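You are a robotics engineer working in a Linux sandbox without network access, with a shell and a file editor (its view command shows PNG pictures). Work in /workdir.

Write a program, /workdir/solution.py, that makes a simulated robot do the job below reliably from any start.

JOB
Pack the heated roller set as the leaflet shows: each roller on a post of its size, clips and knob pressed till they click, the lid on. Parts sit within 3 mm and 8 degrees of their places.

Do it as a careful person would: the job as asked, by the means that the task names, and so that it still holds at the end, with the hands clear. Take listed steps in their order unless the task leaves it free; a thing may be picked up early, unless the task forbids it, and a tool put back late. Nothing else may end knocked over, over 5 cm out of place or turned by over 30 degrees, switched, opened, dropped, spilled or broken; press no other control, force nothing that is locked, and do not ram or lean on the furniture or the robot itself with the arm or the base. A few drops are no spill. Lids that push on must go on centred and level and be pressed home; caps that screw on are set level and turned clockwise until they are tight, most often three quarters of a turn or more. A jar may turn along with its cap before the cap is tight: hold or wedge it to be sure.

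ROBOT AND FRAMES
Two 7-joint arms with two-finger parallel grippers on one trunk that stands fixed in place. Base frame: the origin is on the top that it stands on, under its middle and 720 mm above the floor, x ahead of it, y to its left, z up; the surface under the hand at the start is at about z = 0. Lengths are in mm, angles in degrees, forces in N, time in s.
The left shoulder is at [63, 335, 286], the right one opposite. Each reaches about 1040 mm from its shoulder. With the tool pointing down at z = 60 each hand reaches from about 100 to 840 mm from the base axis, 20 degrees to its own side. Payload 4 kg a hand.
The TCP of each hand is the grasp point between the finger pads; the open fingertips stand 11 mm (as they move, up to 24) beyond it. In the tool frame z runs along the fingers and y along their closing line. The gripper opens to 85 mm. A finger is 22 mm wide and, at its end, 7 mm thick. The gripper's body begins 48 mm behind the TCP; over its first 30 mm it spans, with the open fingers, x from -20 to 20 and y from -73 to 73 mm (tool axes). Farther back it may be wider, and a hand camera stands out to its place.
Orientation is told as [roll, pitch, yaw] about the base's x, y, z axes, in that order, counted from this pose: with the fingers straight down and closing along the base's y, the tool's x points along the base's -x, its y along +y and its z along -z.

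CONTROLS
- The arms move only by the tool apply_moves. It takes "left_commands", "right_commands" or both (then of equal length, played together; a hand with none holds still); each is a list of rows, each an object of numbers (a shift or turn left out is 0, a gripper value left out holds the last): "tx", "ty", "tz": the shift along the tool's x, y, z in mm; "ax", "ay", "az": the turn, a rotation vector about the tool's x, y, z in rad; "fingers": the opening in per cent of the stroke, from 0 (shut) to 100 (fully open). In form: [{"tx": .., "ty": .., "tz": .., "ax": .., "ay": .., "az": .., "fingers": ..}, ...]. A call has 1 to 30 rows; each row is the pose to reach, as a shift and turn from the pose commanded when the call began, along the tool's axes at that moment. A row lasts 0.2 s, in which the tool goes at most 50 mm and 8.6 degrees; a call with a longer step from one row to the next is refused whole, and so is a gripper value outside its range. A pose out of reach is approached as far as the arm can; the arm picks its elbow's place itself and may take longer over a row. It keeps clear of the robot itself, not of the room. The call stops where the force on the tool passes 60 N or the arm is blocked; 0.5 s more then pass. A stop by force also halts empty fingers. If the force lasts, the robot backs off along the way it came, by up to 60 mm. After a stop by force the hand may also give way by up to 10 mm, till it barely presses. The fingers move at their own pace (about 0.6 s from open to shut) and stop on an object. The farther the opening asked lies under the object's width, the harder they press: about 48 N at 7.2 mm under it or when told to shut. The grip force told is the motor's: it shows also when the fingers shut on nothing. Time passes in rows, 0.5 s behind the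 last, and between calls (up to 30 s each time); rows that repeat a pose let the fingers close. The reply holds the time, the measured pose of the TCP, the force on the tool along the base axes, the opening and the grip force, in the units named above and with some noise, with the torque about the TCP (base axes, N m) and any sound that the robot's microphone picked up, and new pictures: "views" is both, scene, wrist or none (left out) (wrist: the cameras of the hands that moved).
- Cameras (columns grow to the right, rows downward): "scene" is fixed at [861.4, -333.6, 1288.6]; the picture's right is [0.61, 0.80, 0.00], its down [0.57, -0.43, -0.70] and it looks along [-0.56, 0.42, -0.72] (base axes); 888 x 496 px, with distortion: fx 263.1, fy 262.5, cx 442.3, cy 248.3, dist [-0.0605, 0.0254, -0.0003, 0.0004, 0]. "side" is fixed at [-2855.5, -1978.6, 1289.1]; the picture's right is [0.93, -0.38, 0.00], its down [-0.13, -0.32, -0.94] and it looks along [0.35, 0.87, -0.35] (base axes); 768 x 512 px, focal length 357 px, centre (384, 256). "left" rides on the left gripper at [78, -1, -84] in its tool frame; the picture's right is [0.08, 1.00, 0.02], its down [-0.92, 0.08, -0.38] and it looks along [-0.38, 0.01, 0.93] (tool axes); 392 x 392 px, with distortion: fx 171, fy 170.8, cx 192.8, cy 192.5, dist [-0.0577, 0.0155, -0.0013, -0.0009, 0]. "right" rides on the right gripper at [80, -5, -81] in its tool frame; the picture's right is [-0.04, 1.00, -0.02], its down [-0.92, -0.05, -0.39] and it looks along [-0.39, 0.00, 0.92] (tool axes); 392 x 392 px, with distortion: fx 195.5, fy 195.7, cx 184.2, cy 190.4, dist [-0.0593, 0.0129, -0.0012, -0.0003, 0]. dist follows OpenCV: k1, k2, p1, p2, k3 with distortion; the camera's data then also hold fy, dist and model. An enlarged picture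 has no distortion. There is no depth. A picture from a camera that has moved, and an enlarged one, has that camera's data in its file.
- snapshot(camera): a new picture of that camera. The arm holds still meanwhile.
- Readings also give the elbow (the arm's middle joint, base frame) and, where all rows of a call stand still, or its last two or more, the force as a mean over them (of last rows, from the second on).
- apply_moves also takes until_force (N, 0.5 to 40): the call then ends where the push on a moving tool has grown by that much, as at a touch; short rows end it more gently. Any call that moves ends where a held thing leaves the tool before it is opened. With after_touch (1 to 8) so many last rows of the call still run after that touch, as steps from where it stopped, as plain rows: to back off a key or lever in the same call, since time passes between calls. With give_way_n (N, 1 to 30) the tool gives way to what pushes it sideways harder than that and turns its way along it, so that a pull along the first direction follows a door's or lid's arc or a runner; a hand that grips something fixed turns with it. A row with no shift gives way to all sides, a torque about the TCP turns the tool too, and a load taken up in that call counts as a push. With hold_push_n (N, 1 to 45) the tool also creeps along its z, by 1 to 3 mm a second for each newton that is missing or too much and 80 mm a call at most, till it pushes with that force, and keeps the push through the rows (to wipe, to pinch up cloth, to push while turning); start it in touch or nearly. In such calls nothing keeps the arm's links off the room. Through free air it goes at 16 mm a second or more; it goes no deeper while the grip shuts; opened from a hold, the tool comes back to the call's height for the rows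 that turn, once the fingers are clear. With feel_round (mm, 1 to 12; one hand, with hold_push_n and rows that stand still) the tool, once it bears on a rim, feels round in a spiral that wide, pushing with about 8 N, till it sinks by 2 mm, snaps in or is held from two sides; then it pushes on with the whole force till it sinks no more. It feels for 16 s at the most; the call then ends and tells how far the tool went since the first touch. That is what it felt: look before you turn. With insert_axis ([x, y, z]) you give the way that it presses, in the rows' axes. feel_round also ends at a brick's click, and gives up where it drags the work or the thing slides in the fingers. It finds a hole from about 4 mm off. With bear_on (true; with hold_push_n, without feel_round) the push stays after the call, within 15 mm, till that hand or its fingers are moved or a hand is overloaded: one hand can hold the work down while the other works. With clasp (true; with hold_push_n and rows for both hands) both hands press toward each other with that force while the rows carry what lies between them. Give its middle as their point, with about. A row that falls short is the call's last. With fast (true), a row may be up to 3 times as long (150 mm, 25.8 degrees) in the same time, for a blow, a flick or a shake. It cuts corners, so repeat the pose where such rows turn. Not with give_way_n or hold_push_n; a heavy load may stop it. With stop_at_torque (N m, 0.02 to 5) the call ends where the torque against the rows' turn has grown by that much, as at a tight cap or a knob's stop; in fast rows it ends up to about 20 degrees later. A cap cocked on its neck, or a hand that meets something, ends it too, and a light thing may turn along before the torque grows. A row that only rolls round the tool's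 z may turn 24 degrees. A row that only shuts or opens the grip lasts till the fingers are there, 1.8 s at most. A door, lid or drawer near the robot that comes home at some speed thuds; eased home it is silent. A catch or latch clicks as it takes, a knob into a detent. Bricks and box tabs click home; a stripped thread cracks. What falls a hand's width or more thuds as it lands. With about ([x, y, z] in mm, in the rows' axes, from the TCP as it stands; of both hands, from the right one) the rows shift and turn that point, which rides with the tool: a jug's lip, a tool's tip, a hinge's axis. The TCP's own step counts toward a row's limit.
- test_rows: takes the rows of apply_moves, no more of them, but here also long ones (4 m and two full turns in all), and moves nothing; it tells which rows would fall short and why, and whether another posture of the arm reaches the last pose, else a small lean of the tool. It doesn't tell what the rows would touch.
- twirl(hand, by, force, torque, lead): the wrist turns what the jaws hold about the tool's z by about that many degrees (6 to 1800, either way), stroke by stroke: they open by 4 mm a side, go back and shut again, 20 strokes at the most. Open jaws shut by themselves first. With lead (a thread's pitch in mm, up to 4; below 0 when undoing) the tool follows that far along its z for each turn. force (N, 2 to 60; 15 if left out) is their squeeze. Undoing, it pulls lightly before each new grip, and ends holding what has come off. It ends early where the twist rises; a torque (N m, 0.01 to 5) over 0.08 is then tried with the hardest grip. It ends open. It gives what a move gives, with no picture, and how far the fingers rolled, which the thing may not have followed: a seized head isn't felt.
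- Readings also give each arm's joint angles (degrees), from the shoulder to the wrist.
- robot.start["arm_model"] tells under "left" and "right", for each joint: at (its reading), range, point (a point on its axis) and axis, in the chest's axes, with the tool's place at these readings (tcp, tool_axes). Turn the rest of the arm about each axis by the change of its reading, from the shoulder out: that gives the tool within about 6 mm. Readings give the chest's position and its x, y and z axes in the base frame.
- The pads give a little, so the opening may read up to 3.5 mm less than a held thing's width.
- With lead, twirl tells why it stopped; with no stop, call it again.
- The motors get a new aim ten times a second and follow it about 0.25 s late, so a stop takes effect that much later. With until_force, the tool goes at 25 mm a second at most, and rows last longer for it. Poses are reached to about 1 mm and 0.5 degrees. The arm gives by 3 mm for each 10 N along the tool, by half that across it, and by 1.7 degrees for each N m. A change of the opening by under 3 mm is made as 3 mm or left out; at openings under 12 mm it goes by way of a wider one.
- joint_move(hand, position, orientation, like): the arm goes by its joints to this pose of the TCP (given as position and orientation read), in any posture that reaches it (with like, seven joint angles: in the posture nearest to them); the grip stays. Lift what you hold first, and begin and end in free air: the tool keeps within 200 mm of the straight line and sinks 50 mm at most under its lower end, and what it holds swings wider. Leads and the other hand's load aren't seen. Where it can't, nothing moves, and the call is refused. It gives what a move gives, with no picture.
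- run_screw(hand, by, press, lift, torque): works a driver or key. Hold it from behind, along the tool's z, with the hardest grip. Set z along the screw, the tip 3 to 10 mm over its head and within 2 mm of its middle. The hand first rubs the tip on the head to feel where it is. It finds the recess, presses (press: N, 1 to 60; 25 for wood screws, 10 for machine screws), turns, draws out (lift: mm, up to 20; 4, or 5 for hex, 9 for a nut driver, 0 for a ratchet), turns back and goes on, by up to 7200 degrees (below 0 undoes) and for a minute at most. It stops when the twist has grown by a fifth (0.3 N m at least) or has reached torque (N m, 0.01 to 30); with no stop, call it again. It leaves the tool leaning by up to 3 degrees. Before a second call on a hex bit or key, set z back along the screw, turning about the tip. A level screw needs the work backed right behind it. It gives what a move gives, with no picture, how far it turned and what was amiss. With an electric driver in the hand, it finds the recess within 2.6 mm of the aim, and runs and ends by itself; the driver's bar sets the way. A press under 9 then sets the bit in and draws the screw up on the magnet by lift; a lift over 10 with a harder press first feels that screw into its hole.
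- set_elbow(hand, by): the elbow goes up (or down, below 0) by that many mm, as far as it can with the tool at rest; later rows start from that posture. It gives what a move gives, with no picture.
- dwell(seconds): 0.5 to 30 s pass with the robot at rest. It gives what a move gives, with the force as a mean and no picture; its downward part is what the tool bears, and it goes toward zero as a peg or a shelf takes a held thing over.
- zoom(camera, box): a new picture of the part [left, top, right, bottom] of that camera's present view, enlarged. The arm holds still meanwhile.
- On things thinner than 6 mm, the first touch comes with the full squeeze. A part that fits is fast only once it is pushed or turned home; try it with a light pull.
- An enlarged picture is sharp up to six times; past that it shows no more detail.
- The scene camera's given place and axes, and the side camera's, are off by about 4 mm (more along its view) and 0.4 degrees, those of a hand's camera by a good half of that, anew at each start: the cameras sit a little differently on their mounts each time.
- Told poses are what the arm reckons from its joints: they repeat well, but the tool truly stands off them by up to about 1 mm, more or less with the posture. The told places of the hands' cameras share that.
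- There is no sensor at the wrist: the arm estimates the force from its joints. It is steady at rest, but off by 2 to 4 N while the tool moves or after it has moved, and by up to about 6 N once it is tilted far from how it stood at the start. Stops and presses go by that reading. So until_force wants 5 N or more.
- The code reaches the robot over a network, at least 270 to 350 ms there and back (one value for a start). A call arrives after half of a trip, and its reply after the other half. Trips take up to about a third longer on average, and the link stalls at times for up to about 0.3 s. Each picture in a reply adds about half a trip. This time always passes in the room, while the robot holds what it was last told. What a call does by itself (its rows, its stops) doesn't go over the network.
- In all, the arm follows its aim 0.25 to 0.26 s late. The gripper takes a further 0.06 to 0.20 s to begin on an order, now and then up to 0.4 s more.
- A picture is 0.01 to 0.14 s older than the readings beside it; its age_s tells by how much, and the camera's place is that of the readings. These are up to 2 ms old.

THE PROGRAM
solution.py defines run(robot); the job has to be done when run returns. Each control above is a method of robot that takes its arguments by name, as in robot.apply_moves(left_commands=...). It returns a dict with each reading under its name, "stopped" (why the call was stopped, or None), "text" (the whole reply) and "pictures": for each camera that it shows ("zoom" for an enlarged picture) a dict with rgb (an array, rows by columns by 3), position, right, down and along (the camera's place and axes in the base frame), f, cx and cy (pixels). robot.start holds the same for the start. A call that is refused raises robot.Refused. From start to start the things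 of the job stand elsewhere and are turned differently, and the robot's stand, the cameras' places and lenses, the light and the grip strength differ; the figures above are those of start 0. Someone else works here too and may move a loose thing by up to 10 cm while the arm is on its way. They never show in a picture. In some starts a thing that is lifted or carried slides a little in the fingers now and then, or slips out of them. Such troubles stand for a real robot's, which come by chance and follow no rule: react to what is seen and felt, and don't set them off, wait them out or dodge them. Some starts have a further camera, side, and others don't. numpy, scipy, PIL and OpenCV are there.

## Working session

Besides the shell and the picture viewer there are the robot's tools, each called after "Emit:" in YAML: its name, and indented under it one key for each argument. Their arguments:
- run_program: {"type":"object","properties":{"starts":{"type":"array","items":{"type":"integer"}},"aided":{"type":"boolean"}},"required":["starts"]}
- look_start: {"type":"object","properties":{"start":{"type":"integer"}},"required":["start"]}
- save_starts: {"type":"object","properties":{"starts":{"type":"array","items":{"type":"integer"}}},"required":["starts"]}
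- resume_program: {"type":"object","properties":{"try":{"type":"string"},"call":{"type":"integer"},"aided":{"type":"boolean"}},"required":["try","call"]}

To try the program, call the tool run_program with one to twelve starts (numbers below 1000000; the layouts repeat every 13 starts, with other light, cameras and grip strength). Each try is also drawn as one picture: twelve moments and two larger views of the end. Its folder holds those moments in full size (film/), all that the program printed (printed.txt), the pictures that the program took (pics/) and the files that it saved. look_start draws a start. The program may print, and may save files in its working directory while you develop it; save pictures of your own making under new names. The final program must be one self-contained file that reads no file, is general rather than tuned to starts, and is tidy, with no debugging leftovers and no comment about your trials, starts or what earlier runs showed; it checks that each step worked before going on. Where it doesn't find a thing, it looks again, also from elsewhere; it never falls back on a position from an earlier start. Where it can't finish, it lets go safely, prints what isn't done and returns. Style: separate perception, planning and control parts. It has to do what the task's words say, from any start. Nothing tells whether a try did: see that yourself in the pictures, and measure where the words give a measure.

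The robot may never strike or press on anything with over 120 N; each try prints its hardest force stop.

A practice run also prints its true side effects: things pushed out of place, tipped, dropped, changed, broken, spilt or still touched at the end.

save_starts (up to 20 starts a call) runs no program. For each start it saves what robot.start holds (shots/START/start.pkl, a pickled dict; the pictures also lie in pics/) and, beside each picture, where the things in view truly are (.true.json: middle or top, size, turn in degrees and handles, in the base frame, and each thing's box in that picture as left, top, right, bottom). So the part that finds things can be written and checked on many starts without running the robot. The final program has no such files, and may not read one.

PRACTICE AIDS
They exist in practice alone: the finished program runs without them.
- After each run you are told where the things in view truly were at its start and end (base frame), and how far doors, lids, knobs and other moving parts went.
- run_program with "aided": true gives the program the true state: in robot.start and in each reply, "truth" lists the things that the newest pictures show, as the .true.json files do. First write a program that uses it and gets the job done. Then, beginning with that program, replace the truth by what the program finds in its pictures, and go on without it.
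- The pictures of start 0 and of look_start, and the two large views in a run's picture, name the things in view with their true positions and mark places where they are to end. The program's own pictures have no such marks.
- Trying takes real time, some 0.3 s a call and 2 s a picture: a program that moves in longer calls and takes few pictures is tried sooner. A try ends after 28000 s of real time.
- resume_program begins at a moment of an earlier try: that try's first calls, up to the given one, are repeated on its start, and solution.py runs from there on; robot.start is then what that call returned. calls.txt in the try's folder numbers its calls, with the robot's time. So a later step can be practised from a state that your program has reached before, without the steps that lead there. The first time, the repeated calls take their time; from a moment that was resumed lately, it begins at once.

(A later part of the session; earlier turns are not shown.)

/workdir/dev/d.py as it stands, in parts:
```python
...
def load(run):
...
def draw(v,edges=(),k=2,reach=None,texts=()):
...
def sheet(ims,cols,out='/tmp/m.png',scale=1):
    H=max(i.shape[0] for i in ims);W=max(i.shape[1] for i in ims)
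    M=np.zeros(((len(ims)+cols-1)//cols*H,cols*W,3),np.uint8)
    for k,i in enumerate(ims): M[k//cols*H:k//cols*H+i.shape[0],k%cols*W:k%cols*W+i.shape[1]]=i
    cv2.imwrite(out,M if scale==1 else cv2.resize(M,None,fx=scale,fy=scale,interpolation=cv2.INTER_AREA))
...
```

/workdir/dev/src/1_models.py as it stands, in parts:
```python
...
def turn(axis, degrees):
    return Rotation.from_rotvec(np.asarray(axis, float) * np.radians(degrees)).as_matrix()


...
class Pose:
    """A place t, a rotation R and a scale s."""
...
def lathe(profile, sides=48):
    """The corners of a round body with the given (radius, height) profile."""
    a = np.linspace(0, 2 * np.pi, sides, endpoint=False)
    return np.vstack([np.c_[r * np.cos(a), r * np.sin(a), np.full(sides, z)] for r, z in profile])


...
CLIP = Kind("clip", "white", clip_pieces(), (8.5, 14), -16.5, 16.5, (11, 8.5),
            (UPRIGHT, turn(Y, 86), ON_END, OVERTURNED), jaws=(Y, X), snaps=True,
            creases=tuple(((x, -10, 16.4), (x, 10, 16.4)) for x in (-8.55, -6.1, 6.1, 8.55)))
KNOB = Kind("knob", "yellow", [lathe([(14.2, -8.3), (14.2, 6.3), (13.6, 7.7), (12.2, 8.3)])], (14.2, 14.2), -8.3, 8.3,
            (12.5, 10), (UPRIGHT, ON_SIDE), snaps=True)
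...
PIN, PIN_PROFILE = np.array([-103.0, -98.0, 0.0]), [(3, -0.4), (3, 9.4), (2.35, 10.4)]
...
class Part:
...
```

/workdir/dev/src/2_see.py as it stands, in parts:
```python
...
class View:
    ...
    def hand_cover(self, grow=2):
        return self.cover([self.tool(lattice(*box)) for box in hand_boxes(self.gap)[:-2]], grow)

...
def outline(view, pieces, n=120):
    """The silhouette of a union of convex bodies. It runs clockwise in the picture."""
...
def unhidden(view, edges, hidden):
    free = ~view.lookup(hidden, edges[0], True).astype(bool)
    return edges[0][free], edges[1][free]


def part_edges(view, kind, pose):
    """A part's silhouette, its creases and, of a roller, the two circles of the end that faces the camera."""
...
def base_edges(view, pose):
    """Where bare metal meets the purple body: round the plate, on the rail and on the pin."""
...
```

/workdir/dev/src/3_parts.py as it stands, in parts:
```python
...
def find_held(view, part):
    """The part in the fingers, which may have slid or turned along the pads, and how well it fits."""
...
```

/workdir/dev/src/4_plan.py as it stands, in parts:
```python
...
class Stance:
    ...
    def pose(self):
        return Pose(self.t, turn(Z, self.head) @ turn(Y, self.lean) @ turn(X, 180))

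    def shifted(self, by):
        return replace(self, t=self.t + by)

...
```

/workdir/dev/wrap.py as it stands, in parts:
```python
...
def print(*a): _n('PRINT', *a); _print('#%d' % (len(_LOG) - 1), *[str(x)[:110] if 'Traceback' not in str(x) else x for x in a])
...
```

Emit:
run_program:
  starts: [1,3,4,6,7,11]
  aided: true

```text
start 1: the program ran to its end; ended at 779 s after 416 calls; force stops 0; side effects: none; picture: runs/012_start1/film.png
truly, at the start (base frame, mm): jumbo heated roller middle [238.0, 438.0, 37.0], turned 168.0 degrees; jumbo heated roller middle [286.0, 331.0, 37.0], turned 121.0 degrees; jumbo heated roller middle [366.0, 429.0, 37.0], turned 161.0 degrees; jumbo heated roller middle [426.0, 436.0, 37.0], turned -50.0 degrees; large heated roller middle [235.0, 339.0, 37.0], turned -76.0 degrees; large heated roller middle [306.0, 440.0, 37.0], turned -121.0 degrees; large heated roller middle [356.0, 317.0, 37.0], turned -107.0 degrees; large heated roller middle [400.0, 331.0, 37.0], turned 155.0 degrees; small heated roller middle [247.0, 386.0, 37.0], turned -8.0 degrees; small heated roller middle [317.0, 384.0, 37.0], turned -74.0 degrees; small heated roller middle [381.0, 388.0, 37.0], turned -84.0 degrees; small heated roller middle [432.0, 384.0, 37.0], turned 53.0 degrees; roller set lid middle [372.0, -250.0, 52.0], turned 90.0 degrees; butterfly clip middle [255.0, -153.0, 28.0], turned -90.0 degrees; butterfly clip middle [255.0, -202.0, 28.0], turned -90.0 degrees; butterfly clip middle [255.0, -250.0, 28.0], turned -90.0 degrees
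truly, at the end (base frame, mm): jumbo heated roller middle [339.0, 237.0, 73.0], turned 88.0 degrees; jumbo heated roller middle [340.0, 181.0, 73.0], turned 81.0 degrees; jumbo heated roller middle [340.0, 69.0, 73.0], turned -179.0 degrees; jumbo heated roller middle [340.0, 125.0, 73.0], turned -40.0 degrees; large heated roller middle [290.0, 237.0, 73.0], turned -97.0 degrees; large heated roller middle [290.0, 126.0, 73.0], turned -121.0 degrees; large heated roller middle [289.0, 181.0, 73.0], turned -126.0 degrees; large heated roller middle [290.0, 69.0, 73.0], turned 156.0 degrees; small heated roller middle [246.0, 237.0, 73.0], turned -9.0 degrees; small heated roller middle [246.0, 126.0, 73.0], turned -71.0 degrees; small heated roller middle [246.0, 69.0, 73.0], turned -84.0 degrees; small heated roller middle [245.0, 181.0, 73.0], turned 104.0 degrees; roller set lid middle [295.0, 153.0, 88.0], turned 90.0 degrees; butterfly clip middle [191.0, 251.0, 65.0], turned -90.0 degrees; butterfly clip middle [192.0, 162.0, 65.0], turned -90.0 degrees; butterfly clip middle [192.0, 206.0, 65.0], turned -90.0 degrees
#300 Setback with the clip: the clip cannot be set down as it is held
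#416 The set is packed.

start 3: the program ran to its end; ended at 315 s after 168 calls; force stops 0; side effects: none; picture: runs/012_start3/film.png
truly, at the start (base frame, mm): jumbo heated roller middle [215.0, 437.0, 32.0], turned 56.0 degrees; jumbo heated roller middle [285.0, 362.0, 32.0], turned -69.0 degrees; jumbo heated roller middle [342.0, 457.0, 32.0], turned 170.0 degrees; jumbo heated roller middle [391.0, 470.0, 32.0], turned -12.0 degrees; large heated roller middle [210.0, 354.0, 32.0], turned 26.0 degrees; large heated roller middle [259.0, 467.0, 32.0], turned -5.0 degrees; large heated roller middle [359.0, 350.0, 32.0], turned 91.0 degrees; large heated roller middle [401.0, 352.0, 32.0], turned 116.0 degrees; small heated roller middle [227.0, 391.0, 32.0], turned 178.0 degrees; small heated roller middle [267.0, 416.0, 32.0], turned -147.0 degrees; small heated roller middle [322.0, 417.0, 32.0], turned -85.0 degrees; small heated roller middle [409.0, 408.0, 32.0], turned 154.0 degrees; roller set lid middle [435.0, -200.0, 47.0], turned 98.0 degrees; butterfly clip middle [309.0, -130.0, 23.0], turned -83.0 degrees; butterfly clip middle [315.0, -178.0, 23.0], turned 97.0 degrees; butterfly clip middle [321.0, -226.0, 23.0], turned -83.0 degrees
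truly, at the end (base frame, mm): jumbo heated roller middle [351.0, 213.0, 68.0], turned -34.0 degrees; jumbo heated roller middle [329.0, 383.0, 19.0], turned -73.0 degrees; jumbo heated roller middle [366.0, 101.0, 68.0], turned 151.0 degrees; jumbo heated roller middle [358.0, 157.0, 68.0], turned -20.0 degrees; large heated roller middle [210.0, 354.0, 32.0], turned 26.0 degrees; large heated roller middle [259.0, 467.0, 32.0], turned -5.0 degrees; large heated roller middle [364.0, 351.0, 32.0], turned 76.0 degrees; large heated roller middle [401.0, 352.0, 32.0], turned 116.0 degrees; small heated roller middle [227.0, 391.0, 32.0], turned 178.0 degrees; small heated roller middle [267.0, 416.0, 32.0], turned -147.0 degrees; small heated roller middle [322.0, 417.0, 32.0], turned -85.0 degrees; small heated roller middle [409.0, 408.0, 32.0], turned 154.0 degrees; roller set lid middle [435.0, -200.0, 47.0], turned 98.0 degrees; butterfly clip middle [309.0, -130.0, 23.0], turned -83.0 degrees; butterfly clip middle [315.0, -178.0, 23.0], turned 97.0 degrees; butterfly clip middle [321.0, -226.0, 23.0], turned -83.0 degrees
#67 Setback with the jumbo roller: stopped in row 8 (left hand): the held thing left the tool; the commanded pose 
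#93 Setback with the jumbo roller: no jumbo roller can be grasped
#102 Setback with the jumbo roller: no jumbo roller can be grasped
#111 Setback with the jumbo roller: no jumbo roller can be grasped
#120 Setback with the jumbo roller: no jumbo roller can be grasped
#129 Setback with the jumbo roller: no jumbo roller can be grasped
#138 Setback with the jumbo roller: no jumbo roller can be grasped
#147 Setback with the jumbo roller: no jumbo roller can be grasped
#156 Setback with the jumbo roller: no jumbo roller can be grasped
#165 Setback with the jumbo roller: no jumbo roller can be grasped
#168 Not packed: jumbo roller, large roller, large roller, large roller, large roller, small roller, small roller,

start 4: the program ran to its end; ended at 308 s after 163 calls; force stops 0; side effects: none; picture: runs/012_start4/film.png
truly, at the start (base frame, mm): jumbo heated roller middle [223.0, 446.0, 41.0], turned -6.0 degrees; jumbo heated roller middle [276.0, 351.0, 41.0], turned 108.0 degrees; jumbo heated roller middle [349.0, 458.0, 41.0], turned 72.0 degrees; jumbo heated roller middle [405.0, 470.0, 41.0], turned 28.0 degrees; large heated roller middle [214.0, 364.0, 41.0], turned 80.0 degrees; large heated roller middle [304.0, 459.0, 41.0], turned 148.0 degrees; large heated roller middle [348.0, 354.0, 41.0], turned 175.0 degrees; large heated roller middle [402.0, 348.0, 41.0], turned -80.0 degrees; small heated roller middle [232.0, 403.0, 41.0], turned 169.0 degrees; small heated roller middle [295.0, 407.0, 41.0], turned 115.0 degrees; small heated roller middle [339.0, 401.0, 41.0], turned -176.0 degrees; small heated roller middle [436.0, 409.0, 41.0], turned 117.0 degrees; roller set lid middle [414.0, -229.0, 56.0], turned 94.0 degrees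; butterfly clip middle [289.0, -138.0, 33.0], turned 94.0 degrees; butterfly clip middle [292.0, -188.0, 33.0], turned -86.0 degrees; butterfly clip middle [296.0, -237.0, 33.0], turned -86.0 degrees
truly, at the end (base frame, mm): jumbo heated roller middle [353.0, 206.0, 77.0], turned -46.0 degrees; jumbo heated roller middle [268.0, 407.0, 28.0], turned -154.0 degrees; jumbo heated roller middle [357.0, 150.0, 77.0], turned -3.0 degrees; large heated roller middle [214.0, 364.0, 41.0], turned 80.0 degrees; large heated roller middle [304.0, 459.0, 41.0], turned 148.0 degrees; large heated roller middle [348.0, 354.0, 41.0], turned 175.0 degrees; large heated roller middle [402.0, 348.0, 41.0], turned -80.0 degrees; small heated roller middle [194.0, 426.0, 21.0], turned -122.0 degrees; small heated roller middle [300.0, 409.0, 41.0], turned 115.0 degrees; small heated roller middle [339.0, 401.0, 41.0], turned -176.0 degrees; small heated roller middle [436.0, 409.0, 41.0], turned 117.0 degrees; roller set lid middle [414.0, -229.0, 56.0], turned 94.0 degrees; butterfly clip middle [289.0, -138.0, 33.0], turned 94.0 degrees; butterfly clip middle [292.0, -188.0, 33.0], turned -86.0 degrees; butterfly clip middle [296.0, -237.0, 33.0], turned -86.0 degrees; butterfly clip middle [299.0, -286.0, 33.0], turned -86.0 degrees
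#66 Setback with the jumbo roller: stopped in row 7 (left hand): the held thing left the tool; the commanded pose 
#91 Setback with the jumbo roller: no jumbo roller can be grasped
#98 Setback with the jumbo roller: no jumbo roller can be grasped
#106 Setback with the jumbo roller: no jumbo roller can be grasped
#115 Setback with the jumbo roller: no jumbo roller can be grasped
#124 Setback with the jumbo roller: no jumbo roller can be grasped
#133 Setback with the jumbo roller: no jumbo roller can be grasped
#142 Setback with the jumbo roller: no jumbo roller can be grasped
#151 Setback with the jumbo roller: no jumbo roller can be grasped
#160 Setback with the jumbo roller: no jumbo roller can be grasped
#163 Not packed: jumbo roller, large roller, large roller, large roller, large roller, small roller, small roller,

start 6: the program ran to its end; ended at 851 s after 473 calls; force stops 0; side effects: none; picture: runs/012_start6/film.png
truly, at the start (base frame, mm): jumbo heated roller middle [257.0, 428.0, 36.0], turned 161.0 degrees; jumbo heated roller middle [315.0, 327.0, 36.0], turned 3.0 degrees; jumbo heated roller middle [354.0, 433.0, 36.0], turned -140.0 degrees; jumbo heated roller middle [415.0, 426.0, 36.0], turned 108.0 degrees; large heated roller middle [234.0, 312.0, 36.0], turned 159.0 degrees; large heated roller middle [310.0, 421.0, 36.0], turned -128.0 degrees; large heated roller middle [370.0, 323.0, 36.0], turned -59.0 degrees; large heated roller middle [413.0, 323.0, 36.0], turned -136.0 degrees; small heated roller middle [236.0, 360.0, 36.0], turned 51.0 degrees; small heated roller middle [290.0, 368.0, 36.0], turned 88.0 degrees; small heated roller middle [348.0, 364.0, 36.0], turned 125.0 degrees; small heated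 roller middle [420.0, 366.0, 36.0], turned 137.0 degrees; roller set lid middle [370.0, -249.0, 51.0], turned 90.0 degrees; butterfly clip middle [240.0, -145.0, 22.0], turned 85.0 degrees; butterfly clip middle [256.0, -200.0, 27.0], turned -90.0 degrees; butterfly clip middle [237.0, -238.0, 22.0], turned -86.0 degrees
truly, at the end (base frame, mm): jumbo heated roller middle [345.0, 232.0, 72.0], turned -172.0 degrees; jumbo heated roller middle [344.0, 64.0, 72.0], turned 3.0 degrees; jumbo heated roller middle [345.0, 176.0, 72.0], turned 177.0 degrees; jumbo heated roller middle [345.0, 119.0, 72.0], turned 138.0 degrees; large heated roller middle [295.0, 232.0, 72.0], turned -159.0 degrees; large heated roller middle [294.0, 64.0, 72.0], turned -128.0 degrees; large heated roller middle [294.0, 120.0, 72.0], turned -55.0 degrees; large heated roller middle [295.0, 176.0, 72.0], turned -165.0 degrees; small heated roller middle [251.0, 233.0, 72.0], turned 51.0 degrees; small heated roller middle [251.0, 177.0, 72.0], turned 89.0 degrees; small heated roller middle [250.0, 64.0, 72.0], turned 125.0 degrees; small heated roller middle [250.0, 120.0, 72.0], turned 137.0 degrees; roller set lid middle [299.0, 148.0, 87.0], turned 89.0 degrees; butterfly clip middle [197.0, 247.0, 64.0], turned 89.0 degrees; butterfly clip middle [197.0, 202.0, 64.0], turned -91.0 degrees; butterfly clip middle [196.0, 114.0, 64.0], turned -90.0 degrees
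#342 Setback with the knob: no knob can be grasped
#353 Setback with the knob: no knob can be grasped
#364 Setback with the knob: no knob can be grasped
#390 Setback with the knob: no knob can be grasped
#401 Setback with the knob: no knob can be grasped
#412 Setback with the knob: no knob can be grasped
#423 Setback with the knob: no knob can be grasped
#473 The set is packed.

start 7: the program ran to its end; ended at 820 s after 448 calls; force stops 0; side effects: none; picture: runs/012_start7/film.png
truly, at the start (base frame, mm): jumbo heated roller middle [229.0, 434.0, 35.0], turned 166.0 degrees; jumbo heated roller middle [306.0, 354.0, 35.0], turned 57.0 degrees; jumbo heated roller middle [368.0, 448.0, 35.0], turned 59.0 degrees; jumbo heated roller middle [442.0, 462.0, 35.0], turned -152.0 degrees; large heated roller middle [249.0, 360.0, 35.0], turned 150.0 degrees; large heated roller middle [292.0, 448.0, 35.0], turned 39.0 degrees; large heated roller middle [361.0, 358.0, 35.0], turned 77.0 degrees; large heated roller middle [419.0, 349.0, 35.0], turned -96.0 degrees; small heated roller middle [269.0, 412.0, 35.0], turned -27.0 degrees; small heated roller middle [332.0, 406.0, 35.0], turned -74.0 degrees; small heated roller middle [368.0, 400.0, 35.0], turned -37.0 degrees; small heated roller middle [427.0, 418.0, 35.0], turned -174.0 degrees; roller set lid middle [423.0, -232.0, 51.0], turned 93.0 degrees; butterfly clip middle [299.0, -141.0, 27.0], turned 93.0 degrees; butterfly clip middle [302.0, -190.0, 27.0], turned -87.0 degrees; butterfly clip middle [305.0, -239.0, 27.0], turned 93.0 degrees
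truly, at the end (base frame, mm): jumbo heated roller middle [363.0, 258.0, 71.0], turned 125.0 degrees; jumbo heated roller middle [373.0, 91.0, 71.0], turned 58.0 degrees; jumbo heated roller middle [369.0, 147.0, 71.0], turned 69.0 degrees; jumbo heated roller middle [366.0, 203.0, 71.0], turned 127.0 degrees; large heated roller middle [313.0, 256.0, 71.0], turned 150.0 degrees; large heated roller middle [320.0, 144.0, 71.0], turned 23.0 degrees; large heated roller middle [316.0, 200.0, 71.0], turned 47.0 degrees; large heated roller middle [323.0, 88.0, 71.0], turned -97.0 degrees; small heated roller middle [269.0, 253.0, 71.0], turned -24.0 degrees; small heated roller middle [279.0, 85.0, 71.0], turned -67.0 degrees; small heated roller middle [276.0, 141.0, 71.0], turned -36.0 degrees; small heated roller middle [273.0, 197.0, 71.0], turned -157.0 degrees; roller set lid middle [323.0, 172.0, 87.0], turned 93.0 degrees; butterfly clip middle [217.0, 219.0, 64.0], turned 93.0 degrees; butterfly clip middle [219.0, 175.0, 64.0], turned -87.0 degrees; butterfly clip middle [214.0, 264.0, 64.0], turned 93.0 degrees
#371 Setback with the knob: the knob does not go into its place
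#448 The set is packed.

start 11: the program ran to its end; ended at 855 s after 462 calls; force stops 6, the hardest at 60 N; side effects: none; picture: runs/012_start11/film.png
truly, at the start (base frame, mm): jumbo heated roller middle [245.0, 410.0, 40.0], turned 116.0 degrees; jumbo heated roller middle [286.0, 317.0, 40.0], turned -67.0 degrees; jumbo heated roller middle [385.0, 406.0, 40.0], turned 71.0 degrees; jumbo heated roller middle [432.0, 424.0, 40.0], turned 80.0 degrees; large heated roller middle [236.0, 320.0, 40.0], turned 118.0 degrees; large heated roller middle [329.0, 419.0, 40.0], turned 40.0 degrees; large heated roller middle [362.0, 322.0, 40.0], turned -152.0 degrees; large heated roller middle [429.0, 322.0, 40.0], turned 5.0 degrees; small heated roller middle [229.0, 360.0, 40.0], turned 81.0 degrees; small heated roller middle [326.0, 353.0, 40.0], turned 139.0 degrees; small heated roller middle [361.0, 366.0, 40.0], turned 107.0 degrees; small heated roller middle [426.0, 362.0, 40.0], turned -101.0 degrees; roller set lid middle [367.0, -277.0, 55.0], turned 87.0 degrees; butterfly clip middle [252.0, -176.0, 32.0], turned -92.0 degrees; butterfly clip middle [250.0, -225.0, 32.0], turned -92.0 degrees; butterfly clip middle [249.0, -274.0, 32.0], turned -93.0 degrees
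truly, at the end (base frame, mm): jumbo heated roller middle [350.0, 216.0, 76.0], turned 56.0 degrees; jumbo heated roller middle [348.0, 160.0, 76.0], turned -37.0 degrees; jumbo heated roller middle [346.0, 48.0, 76.0], turned 67.0 degrees; jumbo heated roller middle [347.0, 103.0, 76.0], turned 81.0 degrees; large heated roller middle [300.0, 218.0, 76.0], turned 109.0 degrees; large heated roller middle [296.0, 49.0, 76.0], turned 40.0 degrees; large heated roller middle [296.0, 106.0, 76.0], turned -112.0 degrees; large heated roller middle [299.0, 162.0, 76.0], turned 55.0 degrees; small heated roller middle [256.0, 219.0, 76.0], turned 80.0 degrees; small heated roller middle [251.0, 50.0, 76.0], turned 139.0 degrees; small heated roller middle [253.0, 107.0, 76.0], turned 111.0 degrees; small heated roller middle [254.0, 163.0, 76.0], turned -102.0 degrees; roller set lid middle [303.0, 133.0, 91.0], turned 88.0 degrees; butterfly clip middle [202.0, 234.0, 68.0], turned -92.0 degrees; butterfly clip middle [201.0, 189.0, 68.0], turned -92.0 degrees; butterfly clip middle [199.0, 101.0, 68.0], turned -92.0 degrees
#159 Setback with the large roller: stopped in row 11 (left hand): the held thing left the tool; the commanded pose
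#396 Setback with the knob: the knob cannot be set down as it is held
#462 The set is packed.
```

```bash
cd /workdir/runs; n(){ awk -v a=$2 -v b=$3 '{s=$0; sub(/^ *#/,"",s); if($1!="PRINT")k=s+0; if(k>=a&&k<=b)print}' $1/notes.txt | grep -v " ease " | cut -c1-${4:-170}; }; declare -f n > ../dev/n.sh; echo ---1; n 012_start1 292 312; echo ---1 lid; n 012_start1 392 416; echo ---7; n 012_start7 338 372; echo ---11; n 012_start11 392 400; grep -a "passes 60\|60 N\|force on the tool passed" 012_start11/notes.txt | cut -c1-200 | head -3; grep -c drift 012*/notes.txt
```

```text
---1
#292 felt [-1.15  0.05 -0.53] [0.4 0.8 0.8]
#293 gripped -0.0 31.4 [-0.5  0.9  0.9]
#295 held [-0.54  0.78  0.77] [-0.01 -0.21 -0.05] 0.921 | vs truth [-0.85  1.03  1.08] -90.0 0
#296 base [-0.91 -0.07 -0.94] 0.063 0.902
#297 felt [ 0.17 -0.28 -0.3 ] [-0.1  1.2  0.8]
#298 held [ 1.92 -0.31 -2.62] [ 0.01  1.1  -0.13] 0.89 | vs truth [1.67 1.42 3.15] -90.0 0
#298 place 0.429 8.142 [190.3  162.42  66.04]
   #299 553s stopped in row 11 (right hand): the force on the tool changed by as much as was asked; the commanded pose now lies on the row's line, as far along as the too
#299 felt [ 0.19  0.17 16.66] [-1.2  2.1  1.4]
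#300 held [ 1.93  0.06 -2.75] [0.02 0.92 0.02] 0.852 | vs truth [3.89 0.55 5.09] -90.0 1
#300 fits? clip [ 2.59  0.12 18.05] 1.007 0.083 18.253
PRINT Setback with the clip: the clip cannot be set down as it is held
#300 ===== clip 2 553.1
   #305 569s stopped in row 26 (right hand): the force on the tool changed by as much as was asked; the commanded pose now lies on the row's line, as far along as the too
#305 felt [-1.05 -0.06  4.97] [0.1 1.4 1.1]
#310 base [ 1.56 -1.4   0.53] -0.257 0.979
---1 lid
#392 survey li
#396 take lid [ 417.92 -186.39   86.12] [0.3  0.07 0.04] 0.037 0.0 0.831 grasp -89.915 0 13.845 | vs truth [-0.08  1.61 -0.38] 90.0 0
#398 felt [-0.22 -0.31  0.03] [-0.2  1.1  0. ]
#399 gripped 0.2 31.4 [-0.1  0.1  1. ]
#401 held [ 0.16  0.11 -1.11] [-0.02 -0.55 -0.04] 0.807 | vs truth [-0.21  1.38  0.04] 90.0 0
#402 base [-0.06 -0.33 -0.65] 0.074 0.784
#403 felt [ 0.77  0.36 -0.17] [ 0.9  1.2 -0.1]
#404 held [0.03 0.39 0.04] [-0.08  0.22 -0.04] 0.893 | vs truth [-0.53  1.38  0.16] 90.0 0
#404 place -89.567 -0.219 [294.12 153.99 123.77]
#405 felt [ 0.31 -0.03 -0.02] [0.1 0.4 0.3]
#409 held [-0.24  0.14 -0.79] [-0.02 -0.28 -0.08] 0.918 | vs truth [-0.61  1.58 -0.07] 90.0 0
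#409 fits? lid [ 0.27  0.59 -0.34] 0.265 0.205 0.198
#412 seated? 0.889 1.0
#412 fits? lid [ 0.38  0.95 -1.44] 0.1 0.229 -1.21
PRINT The set is packed.
---7
#339 felt [-0.71  0.41  1.33] [-1.6  0.6 -0.7]
#341 ===== knob 0 623.1
#343 survey kn
#347 take knob [ 323.69 -332.46   13.42] [0.25 0.25 3.07] 0.0 0.0 0.667 grasp -20.0 8 12.132
#349 felt [-0.05 -0.05  0.22] [0.  2.  1.2]
#350 gripped -0.473 41.2 [0.2 2.1 1.6]
#352 held [-0.28  0.19  0.25] [ 0.02 -1.16 -0.  ] 1.0
#353 base [-0.21  0.08 -0.33] -0.008 0.845
#354 felt [-0.42  0.09  0.14] [-1.2 -0.2  1.6]
#355 held [ 0.32  0.03 -0.09] [ 0.02 -0.12 -0.  ] 0.952
#355 place 50.0 6.79 [225.48  68.07  51.13]
   #356 651s stopped in row 10 (right hand): the force on the tool changed by as much as was asked; the commanded pose now lies on the row's line, as far along as the too
#356 felt [ 0.05  0.2  10.34] [-1.5  0.   1.4]
#357 held [0.26 0.02 0.12] [0.01 0.05 0.01] 0.952
#357 fits? knob [0.32 0.42 9.19] 0.413 0.0 9.323
#359 held [ 0.13 -0.14  0.33] [ 0.05 -0.1  -0.01] 1.0
#360 base [ 0.08 -0.21  0.4 ] -0.018 0.871
#361 felt [-0.17 -0.4  -0.66] [-0.2  1.6  1.8]
#362 held [ 0.22  0.17 -0.08] [ 0.04  0.15 -0.02] 0.94
#362 place 50.0 6.196 [225.53  67.89  51.53]
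   #363 661s stopped in row 8 (right hand): the force on the tool changed by as much as was asked; the commanded pose now lies on the row's line, as far along as the tool
#363 felt [-0.15 -0.04  9.54] [-1.3  0.4  1.8]
#364 held [ 0.59  0.1  -0.19] [ 0.04  0.06 -0.02] 0.965
#364 fits? knob [0.35 0.35 8.66] 0.719 0.0 8.875
#366 held [0.12 0.21 0.48] [ 0.05  0.01 -0.01] 1.0
#367 base [ 0.08  0.13 -0.2 ] 0.019 0.846
#368 felt [ 0.12 -0.54 -0.23] [0.6 2.7 1.6]
#369 held [ 0.24 -0.08 -0.07] [0.03 0.12 0.01] 1.0
#369 place 50.0 6.128 [225.64  67.99  51.33]
   #370 672s stopped in row 9 (right hand): the force on the tool changed by as much as was asked; the commanded pose now lies on the row's line, as far along as the tool
#370 felt [0.37 0.44 9.87] [ 1.   1.2 -0.7]
#371 held [0.38 0.05 0.1 ] [ 0.03 -0.84 -0.01] 0.976
#371 fits? knob [0.65 0.69 8.72] 1.26 0.0 9.147
PRINT Setback with the knob: the knob does not go into its place
#371 ===== knob 0 671.7
---11
   #392 717s stops so far: 2, the hardest at 60 N | stopped in row 11 (right hand): the force on the tool changed by as much as was asked; the commanded pose now lies on 
#392 felt [0.27 0.47 7.03] [0.9 1.  1.2]
   #393 719s stops so far: 2, the hardest at 60 N
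#393 pressed 25 4 [205.3  35.4  80.3] [-0.2 -2.9 24.3]
   #394 722s stops so far: 3, the hardest at 60 N | stopped in row 6 (right hand): the force on the tool passed its limit at 60 N (the readings are from after the stop); 
#394 pressed 35 4 [208.4  37.2  71. ] [ 1.7 -2.7 23.7]
   #395 723s stops so far: 4, the hardest at 60 N | stopped in row 4 (right hand): the force on the tool passed its limit at 60 N (the readings are from after the stop); 
#395 pressed 45 4 [209.3  37.   71.6] [ 0.8 -0.2  3.6]
#396 held [-10.09  -0.54  -3.69] [-0.01  3.56  0.  ] 0.646
#396 fits? knob [-3.18  5.1   1.41] 4.06 0.0 2.847
PRINT Setback with the knob: the knob cannot be set down as it is held
#396 ===== knob 0 723.2
   #397 726s stops so far: 4, the hardest at 60 N
   #398 728s stops so far: 4, the hardest at 60 N
#398 drift [ 91.7  22.   42.4 105.3 -26.5  63.8 -58.4]
   #399 731s stops so far: 4, the hardest at 60 N
   #400 734s stops so far: 4, the hardest at 60 N
   #384 704s stops so far: 1, the hardest at 60 N | stopped in row 6 (right hand): the force on the tool passed its limit at 60 N (the readings are from after the stop); the commanded pose is now the 
   #385 706s stops so far: 2, the hardest at 60 N | stopped in row 4 (right hand): the force on the tool passed its limit at 60 N (the readings are from after the stop); the commanded pose is now the 
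   #387 709s stops so far: 2, the hardest at 60 N
012_start1/notes.txt:5
012_start11/notes.txt:5
012_start3/notes.txt:18
012_start4/notes.txt:14
012_start6/notes.txt:5
012_start7/notes.txt:5
```

```bash
cd /workdir/runs; for s in 1 6 7 11; do echo "--- $s"; awk '/===== knob/{p=1} /===== lid/{p=0} p' 012_start$s/notes.txt | grep -E "take knob|place |pressed|fits|heard|aside" | grep -v stopped | cut -c1-130; done; cd ../dev; cat > /tmp/a.py <<'E'
exec(open('d.py').read())
for s in (1,6,7,11):
    L,V,M=load('012_start%d'%s)
    seen=None
    for i,(n,kw,r) in enumerate(L):
        for t in r.get('truth',[]):
            if 'knob' in t['name'] and t['centre']!=seen: seen=t['centre'];print(s,i,t['centre'],t['yaw'],t['tilt'])
names=set(t['name'] for n,kw,r in L for t in r.get('truth',[]));print(names)
L,V,M=load('012_start7')
ims=[]
for i,t in((345,(323.69,-332.46,13.42)),(347,(323.69,-332.46,13.42)),(355,None),(357,(225.8,68.49,60.32))):
    v=V[i]
    if t is None: t=np.array((225.8,68.49,60.32))+v.tool.t-V[357].tool.t
    ims.append(draw(v,[part_edges(v,KNOB,Pose(np.array(t))),outline(v,[lathe(PIN_PROFILE)+(225.48,68.07,41.13)],30)]))
v=V[353];b=Pose(np.zeros(3),turn(Z,3.3));b=b.shifted(np.array((225.48,68.07,41.13))-b(PIN))
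ims.append(draw(v,[base_edges(v,b)]))
sheet(ims[1:],2,scale=0.8)
E
python /tmp/a.py
```

```text
--- 1
#356 aside lid [ 371.12 -248.66   85.82] 0.0 [ 417.08 -186.44   88.45] 0.0
#373 take knob [ 264.48 -353.73   15.56] [-0.08 -0.22  3.14] -0.0 0.0 0.642 grasp -40.0 16 8.568
#381 place 0.0 14.811 [191.78  55.68  54.42]
#383 pressed 25 4 [196.4  55.6  75.7] [-1.7 -4.6 23.9]
   #384 724s heard: snap
#384 pressed 35 5 [196.7  55.4  74.1] [-3.8 -7.9 34.5]
#389 fits? knob [-0.46 -0.38 -2.3 ] 0.0 0.0 -2.3
--- 6
#373 aside lid [ 369.93 -248.74   84.97] 0.0 [ 417.41 -213.71   87.28] 0.0
#434 take knob [ 256.74 -371.13   14.62] [-0.04  0.22  3.36] -0.0 0.0 0.642 grasp -60.0 16 8.347
#443 place 40.0 14.842 [195.19  50.59  52.26]
   #445 802s heard: snap
#445 pressed 25 5 [198.9  53.5  73.3] [-0.7 -5.7 26.3]
#449 fits? knob [-0.11 -0.45 -1.33] 0.0 0.0 -1.329
--- 7
#330 aside lid [ 421.8  -231.77   84.41] 0.0 [ 461.72 -160.72   86.35] 0.0
#347 take knob [ 323.69 -332.46   13.42] [0.25 0.25 3.07] 0.0 0.0 0.667 grasp -20.0 8 12.132
#355 place 50.0 6.79 [225.48  68.07  51.13]
#357 fits? knob [0.32 0.42 9.19] 0.413 0.0 9.323
#362 place 50.0 6.196 [225.53  67.89  51.53]
#364 fits? knob [0.35 0.35 8.66] 0.719 0.0 8.875
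#369 place 50.0 6.128 [225.64  67.99  51.33]
#371 fits? knob [0.65 0.69 8.72] 1.26 0.0 9.147
#390 take knob [255.59 -52.27  13.58] [-0.06 -0.18  3.15] 0.0 0.0 0.7 grasp 0.0 0 14.516
#398 place 40.0 -0.522 [225.37  68.24  51.59]
#400 fits? knob [0.94 0.02 8.67] 0.629 0.0 8.854
#405 place 40.0 -0.533 [225.36  68.21  51.58]
   #407 744s heard: snap
#407 pressed 25 5 [224.9  68.   69.4] [-6.1 -5.  24. ]
#412 fits? knob [-0.52 -0.43 -1.7 ] 0.0 -0.0 -1.698
--- 11
#356 aside lid [ 366.67 -277.33   88.59] 0.0 [ 412.08 -210.75   90.97] 0.0
#373 take knob [ 259.75 -373.73   18.7 ] [-0.14 -0.09  3.57] -0.0 0.0 0.675 grasp -30.0 16 8.727
#381 place 0.0 15.016 [196.94  37.36  57.08]
#383 pressed 25 4 [202.   37.9  78.1] [-2.2 -2.  24.3]
#384 pressed 35 4 [202.6  38.   72. ] [-0.4  0.2  2.8]
#385 pressed 45 4 [202.9  37.9  71.9] [-1.1  0.2  5.6]
#386 fits? knob [-4.05  0.89 -3.6 ] 8.137 0.0 -0.764
#391 place -20.0 9.086 [197.14  37.74  56.92]
#393 pressed 25 4 [205.3  35.4  80.3] [-0.2 -2.9 24.3]
#394 pressed 35 4 [208.4  37.2  71. ] [ 1.7 -2.7 23.7]
#395 pressed 45 4 [209.3  37.   71.6] [ 0.8 -0.2  3.6]
#396 fits? knob [-3.18  5.1   1.41] 4.06 0.0 2.847
#414 take knob [205.87 -81.16  18.16] [-0.13 -0.09  3.13] -0.0 0.0 0.733 grasp 0.0 0 14.49
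#422 place -40.0 0.48 [197.06  37.34  56.92]
#424 pressed 25 4 [196.9  38.6  76.1] [-4.7 -2.2 24.1]
#425 pressed 35 4 [196.9  38.3  70.1] [0.5 0.  1.7]
#426 pressed 45 4 [196.7  38.8  69.8] [ 1.3 -0.1  2.7]
#427 fits? knob [ 0.03  1.21 -0.18] 4.678 -0.0 1.015
#430 fits? knob [-0.06  1.57 -1.38] 0.0 0.0 -1.378
#433 pressed 25 4 [196.8  37.5  88.6] [-1.6 -8.4 24.8]
   #434 804s heard: snap | stops so far: 6, the hardest at 60 N
#434 pressed 35 5 [196.6  37.1  87.4] [-2.2 -9.2 34.8]
7 425 [226.0, 68.0, 51.0] 32.0 0
{'roller set lid', 'large heated roller', 'jumbo heated roller', 'butterfly clip', 'small heated roller'}
```

View /tmp/m.png

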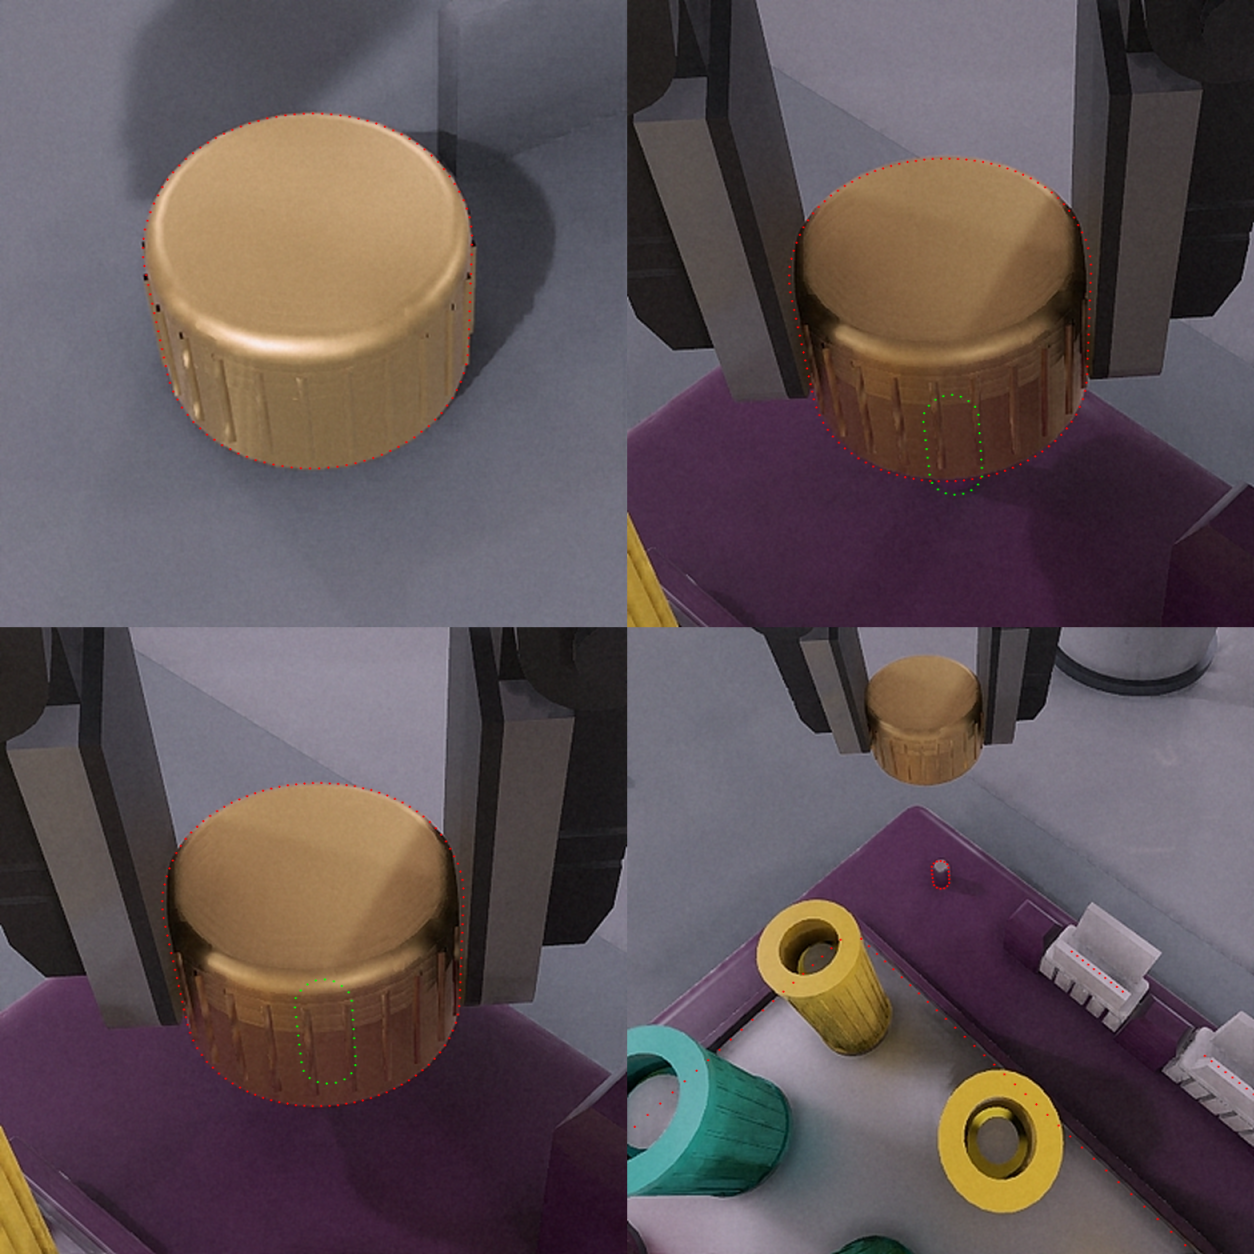

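```bash
cd /workdir/dev; cat > held.py <<'E'
import re,glob,sys,numpy as np
np.set_printoptions(precision=2,suppress=True)
S={}
for f in sorted(glob.glob('/workdir/runs/%s*/notes.txt'%sys.argv[1])):
    for l in open(f):
        if '=====' in l: k=l.split()[2]
        if ' take ' in l: k=l.split()[2]
        if re.match(r'#\d+ held',l):
            a=[np.array(x.split(),float) for x in re.findall(r'\[([^\]]*)\]',l)]
            S.setdefault(k,[]).append(np.r_[a[0],a[1]])
            if np.abs(a[0]).max()>1.6 or np.abs(a[1]).max()>2.5: print(f.split('/')[-2],k,l.strip()[:130])
for k,v in S.items(): v=np.array(v);print(k,len(v),np.median(v,0),1.48*np.median(abs(v-np.median(v,0)),0))
E
python held.py 012; grep -h -B1 -A0 "pressed" ../runs/012*/notes.txt | grep pressed | awk '{print $3}' | sort | uniq -c; cat > /tmp/a.py <<'E'
exec(open('d.py').read())
L,V,M=load('012_start1')
ims=[]
for i in (295,298):
    v=V[i];t=min([t for t in L[i][2]['truth'] if 'clip' in t['name']],key=lambda t:np.linalg.norm(t['centre']-v.tool.t))
    p=Part(CLIP,Pose(np.array(t['centre'])+(-0.6,1.2,0.8),turn(Z,0.4)))
    q,qq=find_held(v,p);print(q.pose.t-p.pose.t,qq)
    ims.append(draw(v,[unhidden(v,part_edges(v,CLIP,q.pose),v.hand_cover())]))
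L,V,M=load('012_start3');ks=[i for i in V if i>67];print(ks)
ims+=[np.vstack([np.hstack([draw(V[i],k=1,texts=[str(i)]) for i in ks[j:j+2]]) for j in(0,10)])]
L,V,M=load('012_start4');ks=[i for i in V if i>66];print(ks)
ims+=[np.vstack([np.hstack([draw(V[i],k=1,texts=[str(i)]) for i in ks[j:j+2]]) for j in(0,10)])]
sheet(ims,2,scale=0.9)
E
python /tmp/a.py
```

```text
012_start1 clip #298 held [ 1.92 -0.31 -2.62] [ 0.01  1.1  -0.13] 0.89 | vs truth [1.67 1.42 3.15] -90.0 0
012_start1 clip #300 held [ 1.93  0.06 -2.75] [0.02 0.92 0.02] 0.852 | vs truth [3.89 0.55 5.09] -90.0 1
012_start11 clip #267 held [-0.42 -0.12  1.85] [-0.    0.28  0.09] 0.967 | vs truth [ 0.26  0.24 -0.11] -92.0 0
012_start11 clip #270 held [ 2.16  0.6  -3.1 ] [ 0.06  2.   -0.25] 0.889 | vs truth [ 2.64 -0.96  3.07] -92.0 0
012_start11 clip #274 held [-3.62 -1.27  3.16] [ 0.11 -2.14  0.12] 0.984 | vs truth [ 0.54 -0.14 -0.26] -92.0 2
012_start11 knob #386 held [-5.57 -0.25 -2.46] [ 0.03 -7.83 -0.03] 0.825
012_start11 knob #396 held [-10.09  -0.54  -3.69] [-0.01  3.56  0.  ] 0.646
012_start11 knob #427 held [ 0.12  0.02 -7.19] [-0.01 -4.56  0.02] 0.973
012_start6 jumbo #85 held [ 1.4  -0.52  4.89] [ 0.07 -0.32 -0.02] 0.801 | vs truth [0.94 0.5  0.18] -172.0 1
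012_start6 clip #253 held [ 1.88  0.59 -2.53] [-0.04  1.52  0.02] 0.926 | vs truth [ 1.66 -0.63  2.05] 89.0 0
012_start6 clip #275 held [ 1.25  0.31 -2.01] [-0.02  0.9  -0.04] 0.921 | vs truth [ 1.39 -0.21  1.65] -91.0 0
012_start6 clip #293 held [ 0.56 -0.12  3.73] [-0.03 -0.5   0.17] 0.971
012_start7 clip #298 held [ 2.07 -0.11 -2.32] [ 0.04  1.45 -0.02] 0.944 | vs truth [1.67 0.12 1.77] -87.0 0
jumbo 44 [-0.06 -0.19 -0.07 -0.04  0.    0.01] [0.34 0.47 0.42 0.15 0.11 0.01]
large 32 [-0.1  -0.21 -0.02 -0.01  0.    0.  ] [0.35 0.42 0.38 0.13 0.13 0.01]
small 32 [ 0.04 -0.34 -0.1   0.03 -0.01  0.  ] [0.3  0.41 0.48 0.23 0.15 0.01]
clip 38 [-0.22 -0.03 -0.17  0.03 -0.04 -0.06] [0.41 0.26 0.57 0.04 0.24 0.09]
lid 16 [-0.03 -0.01 -0.59  0.01 -0.3  -0.04] [0.47 0.21 0.61 0.08 0.24 0.07]
knob 27 [ 0.12 -0.01 -0.06  0.02 -0.1   0.  ] [0.38 0.25 0.53 0.01 0.37 0.01]
     24 25
     12 35
      4 45
[-0.25 -0.19  0.28] 0.9212598425196851
[2.28 0.21 2.35] 0.889763779527559
[70, 73, 75, 77, 82, 83, 85, 89, 91, 93, 97, 100, 102, 106, 109, 111, 115, 118, 120, 124, 127, 129, 133, 136, 138, 142, 145, 147, 151, 154, 156, 160, 163, 165]
[69, 71, 73, 75, 80, 81, 83, 87, 89, 91, 94, 96, 98, 101, 104, 106, 110, 113, 115, 119, 122, 124, 128, 131, 133, 137, 140, 142, 146, 149, 151, 155, 158, 160]
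```

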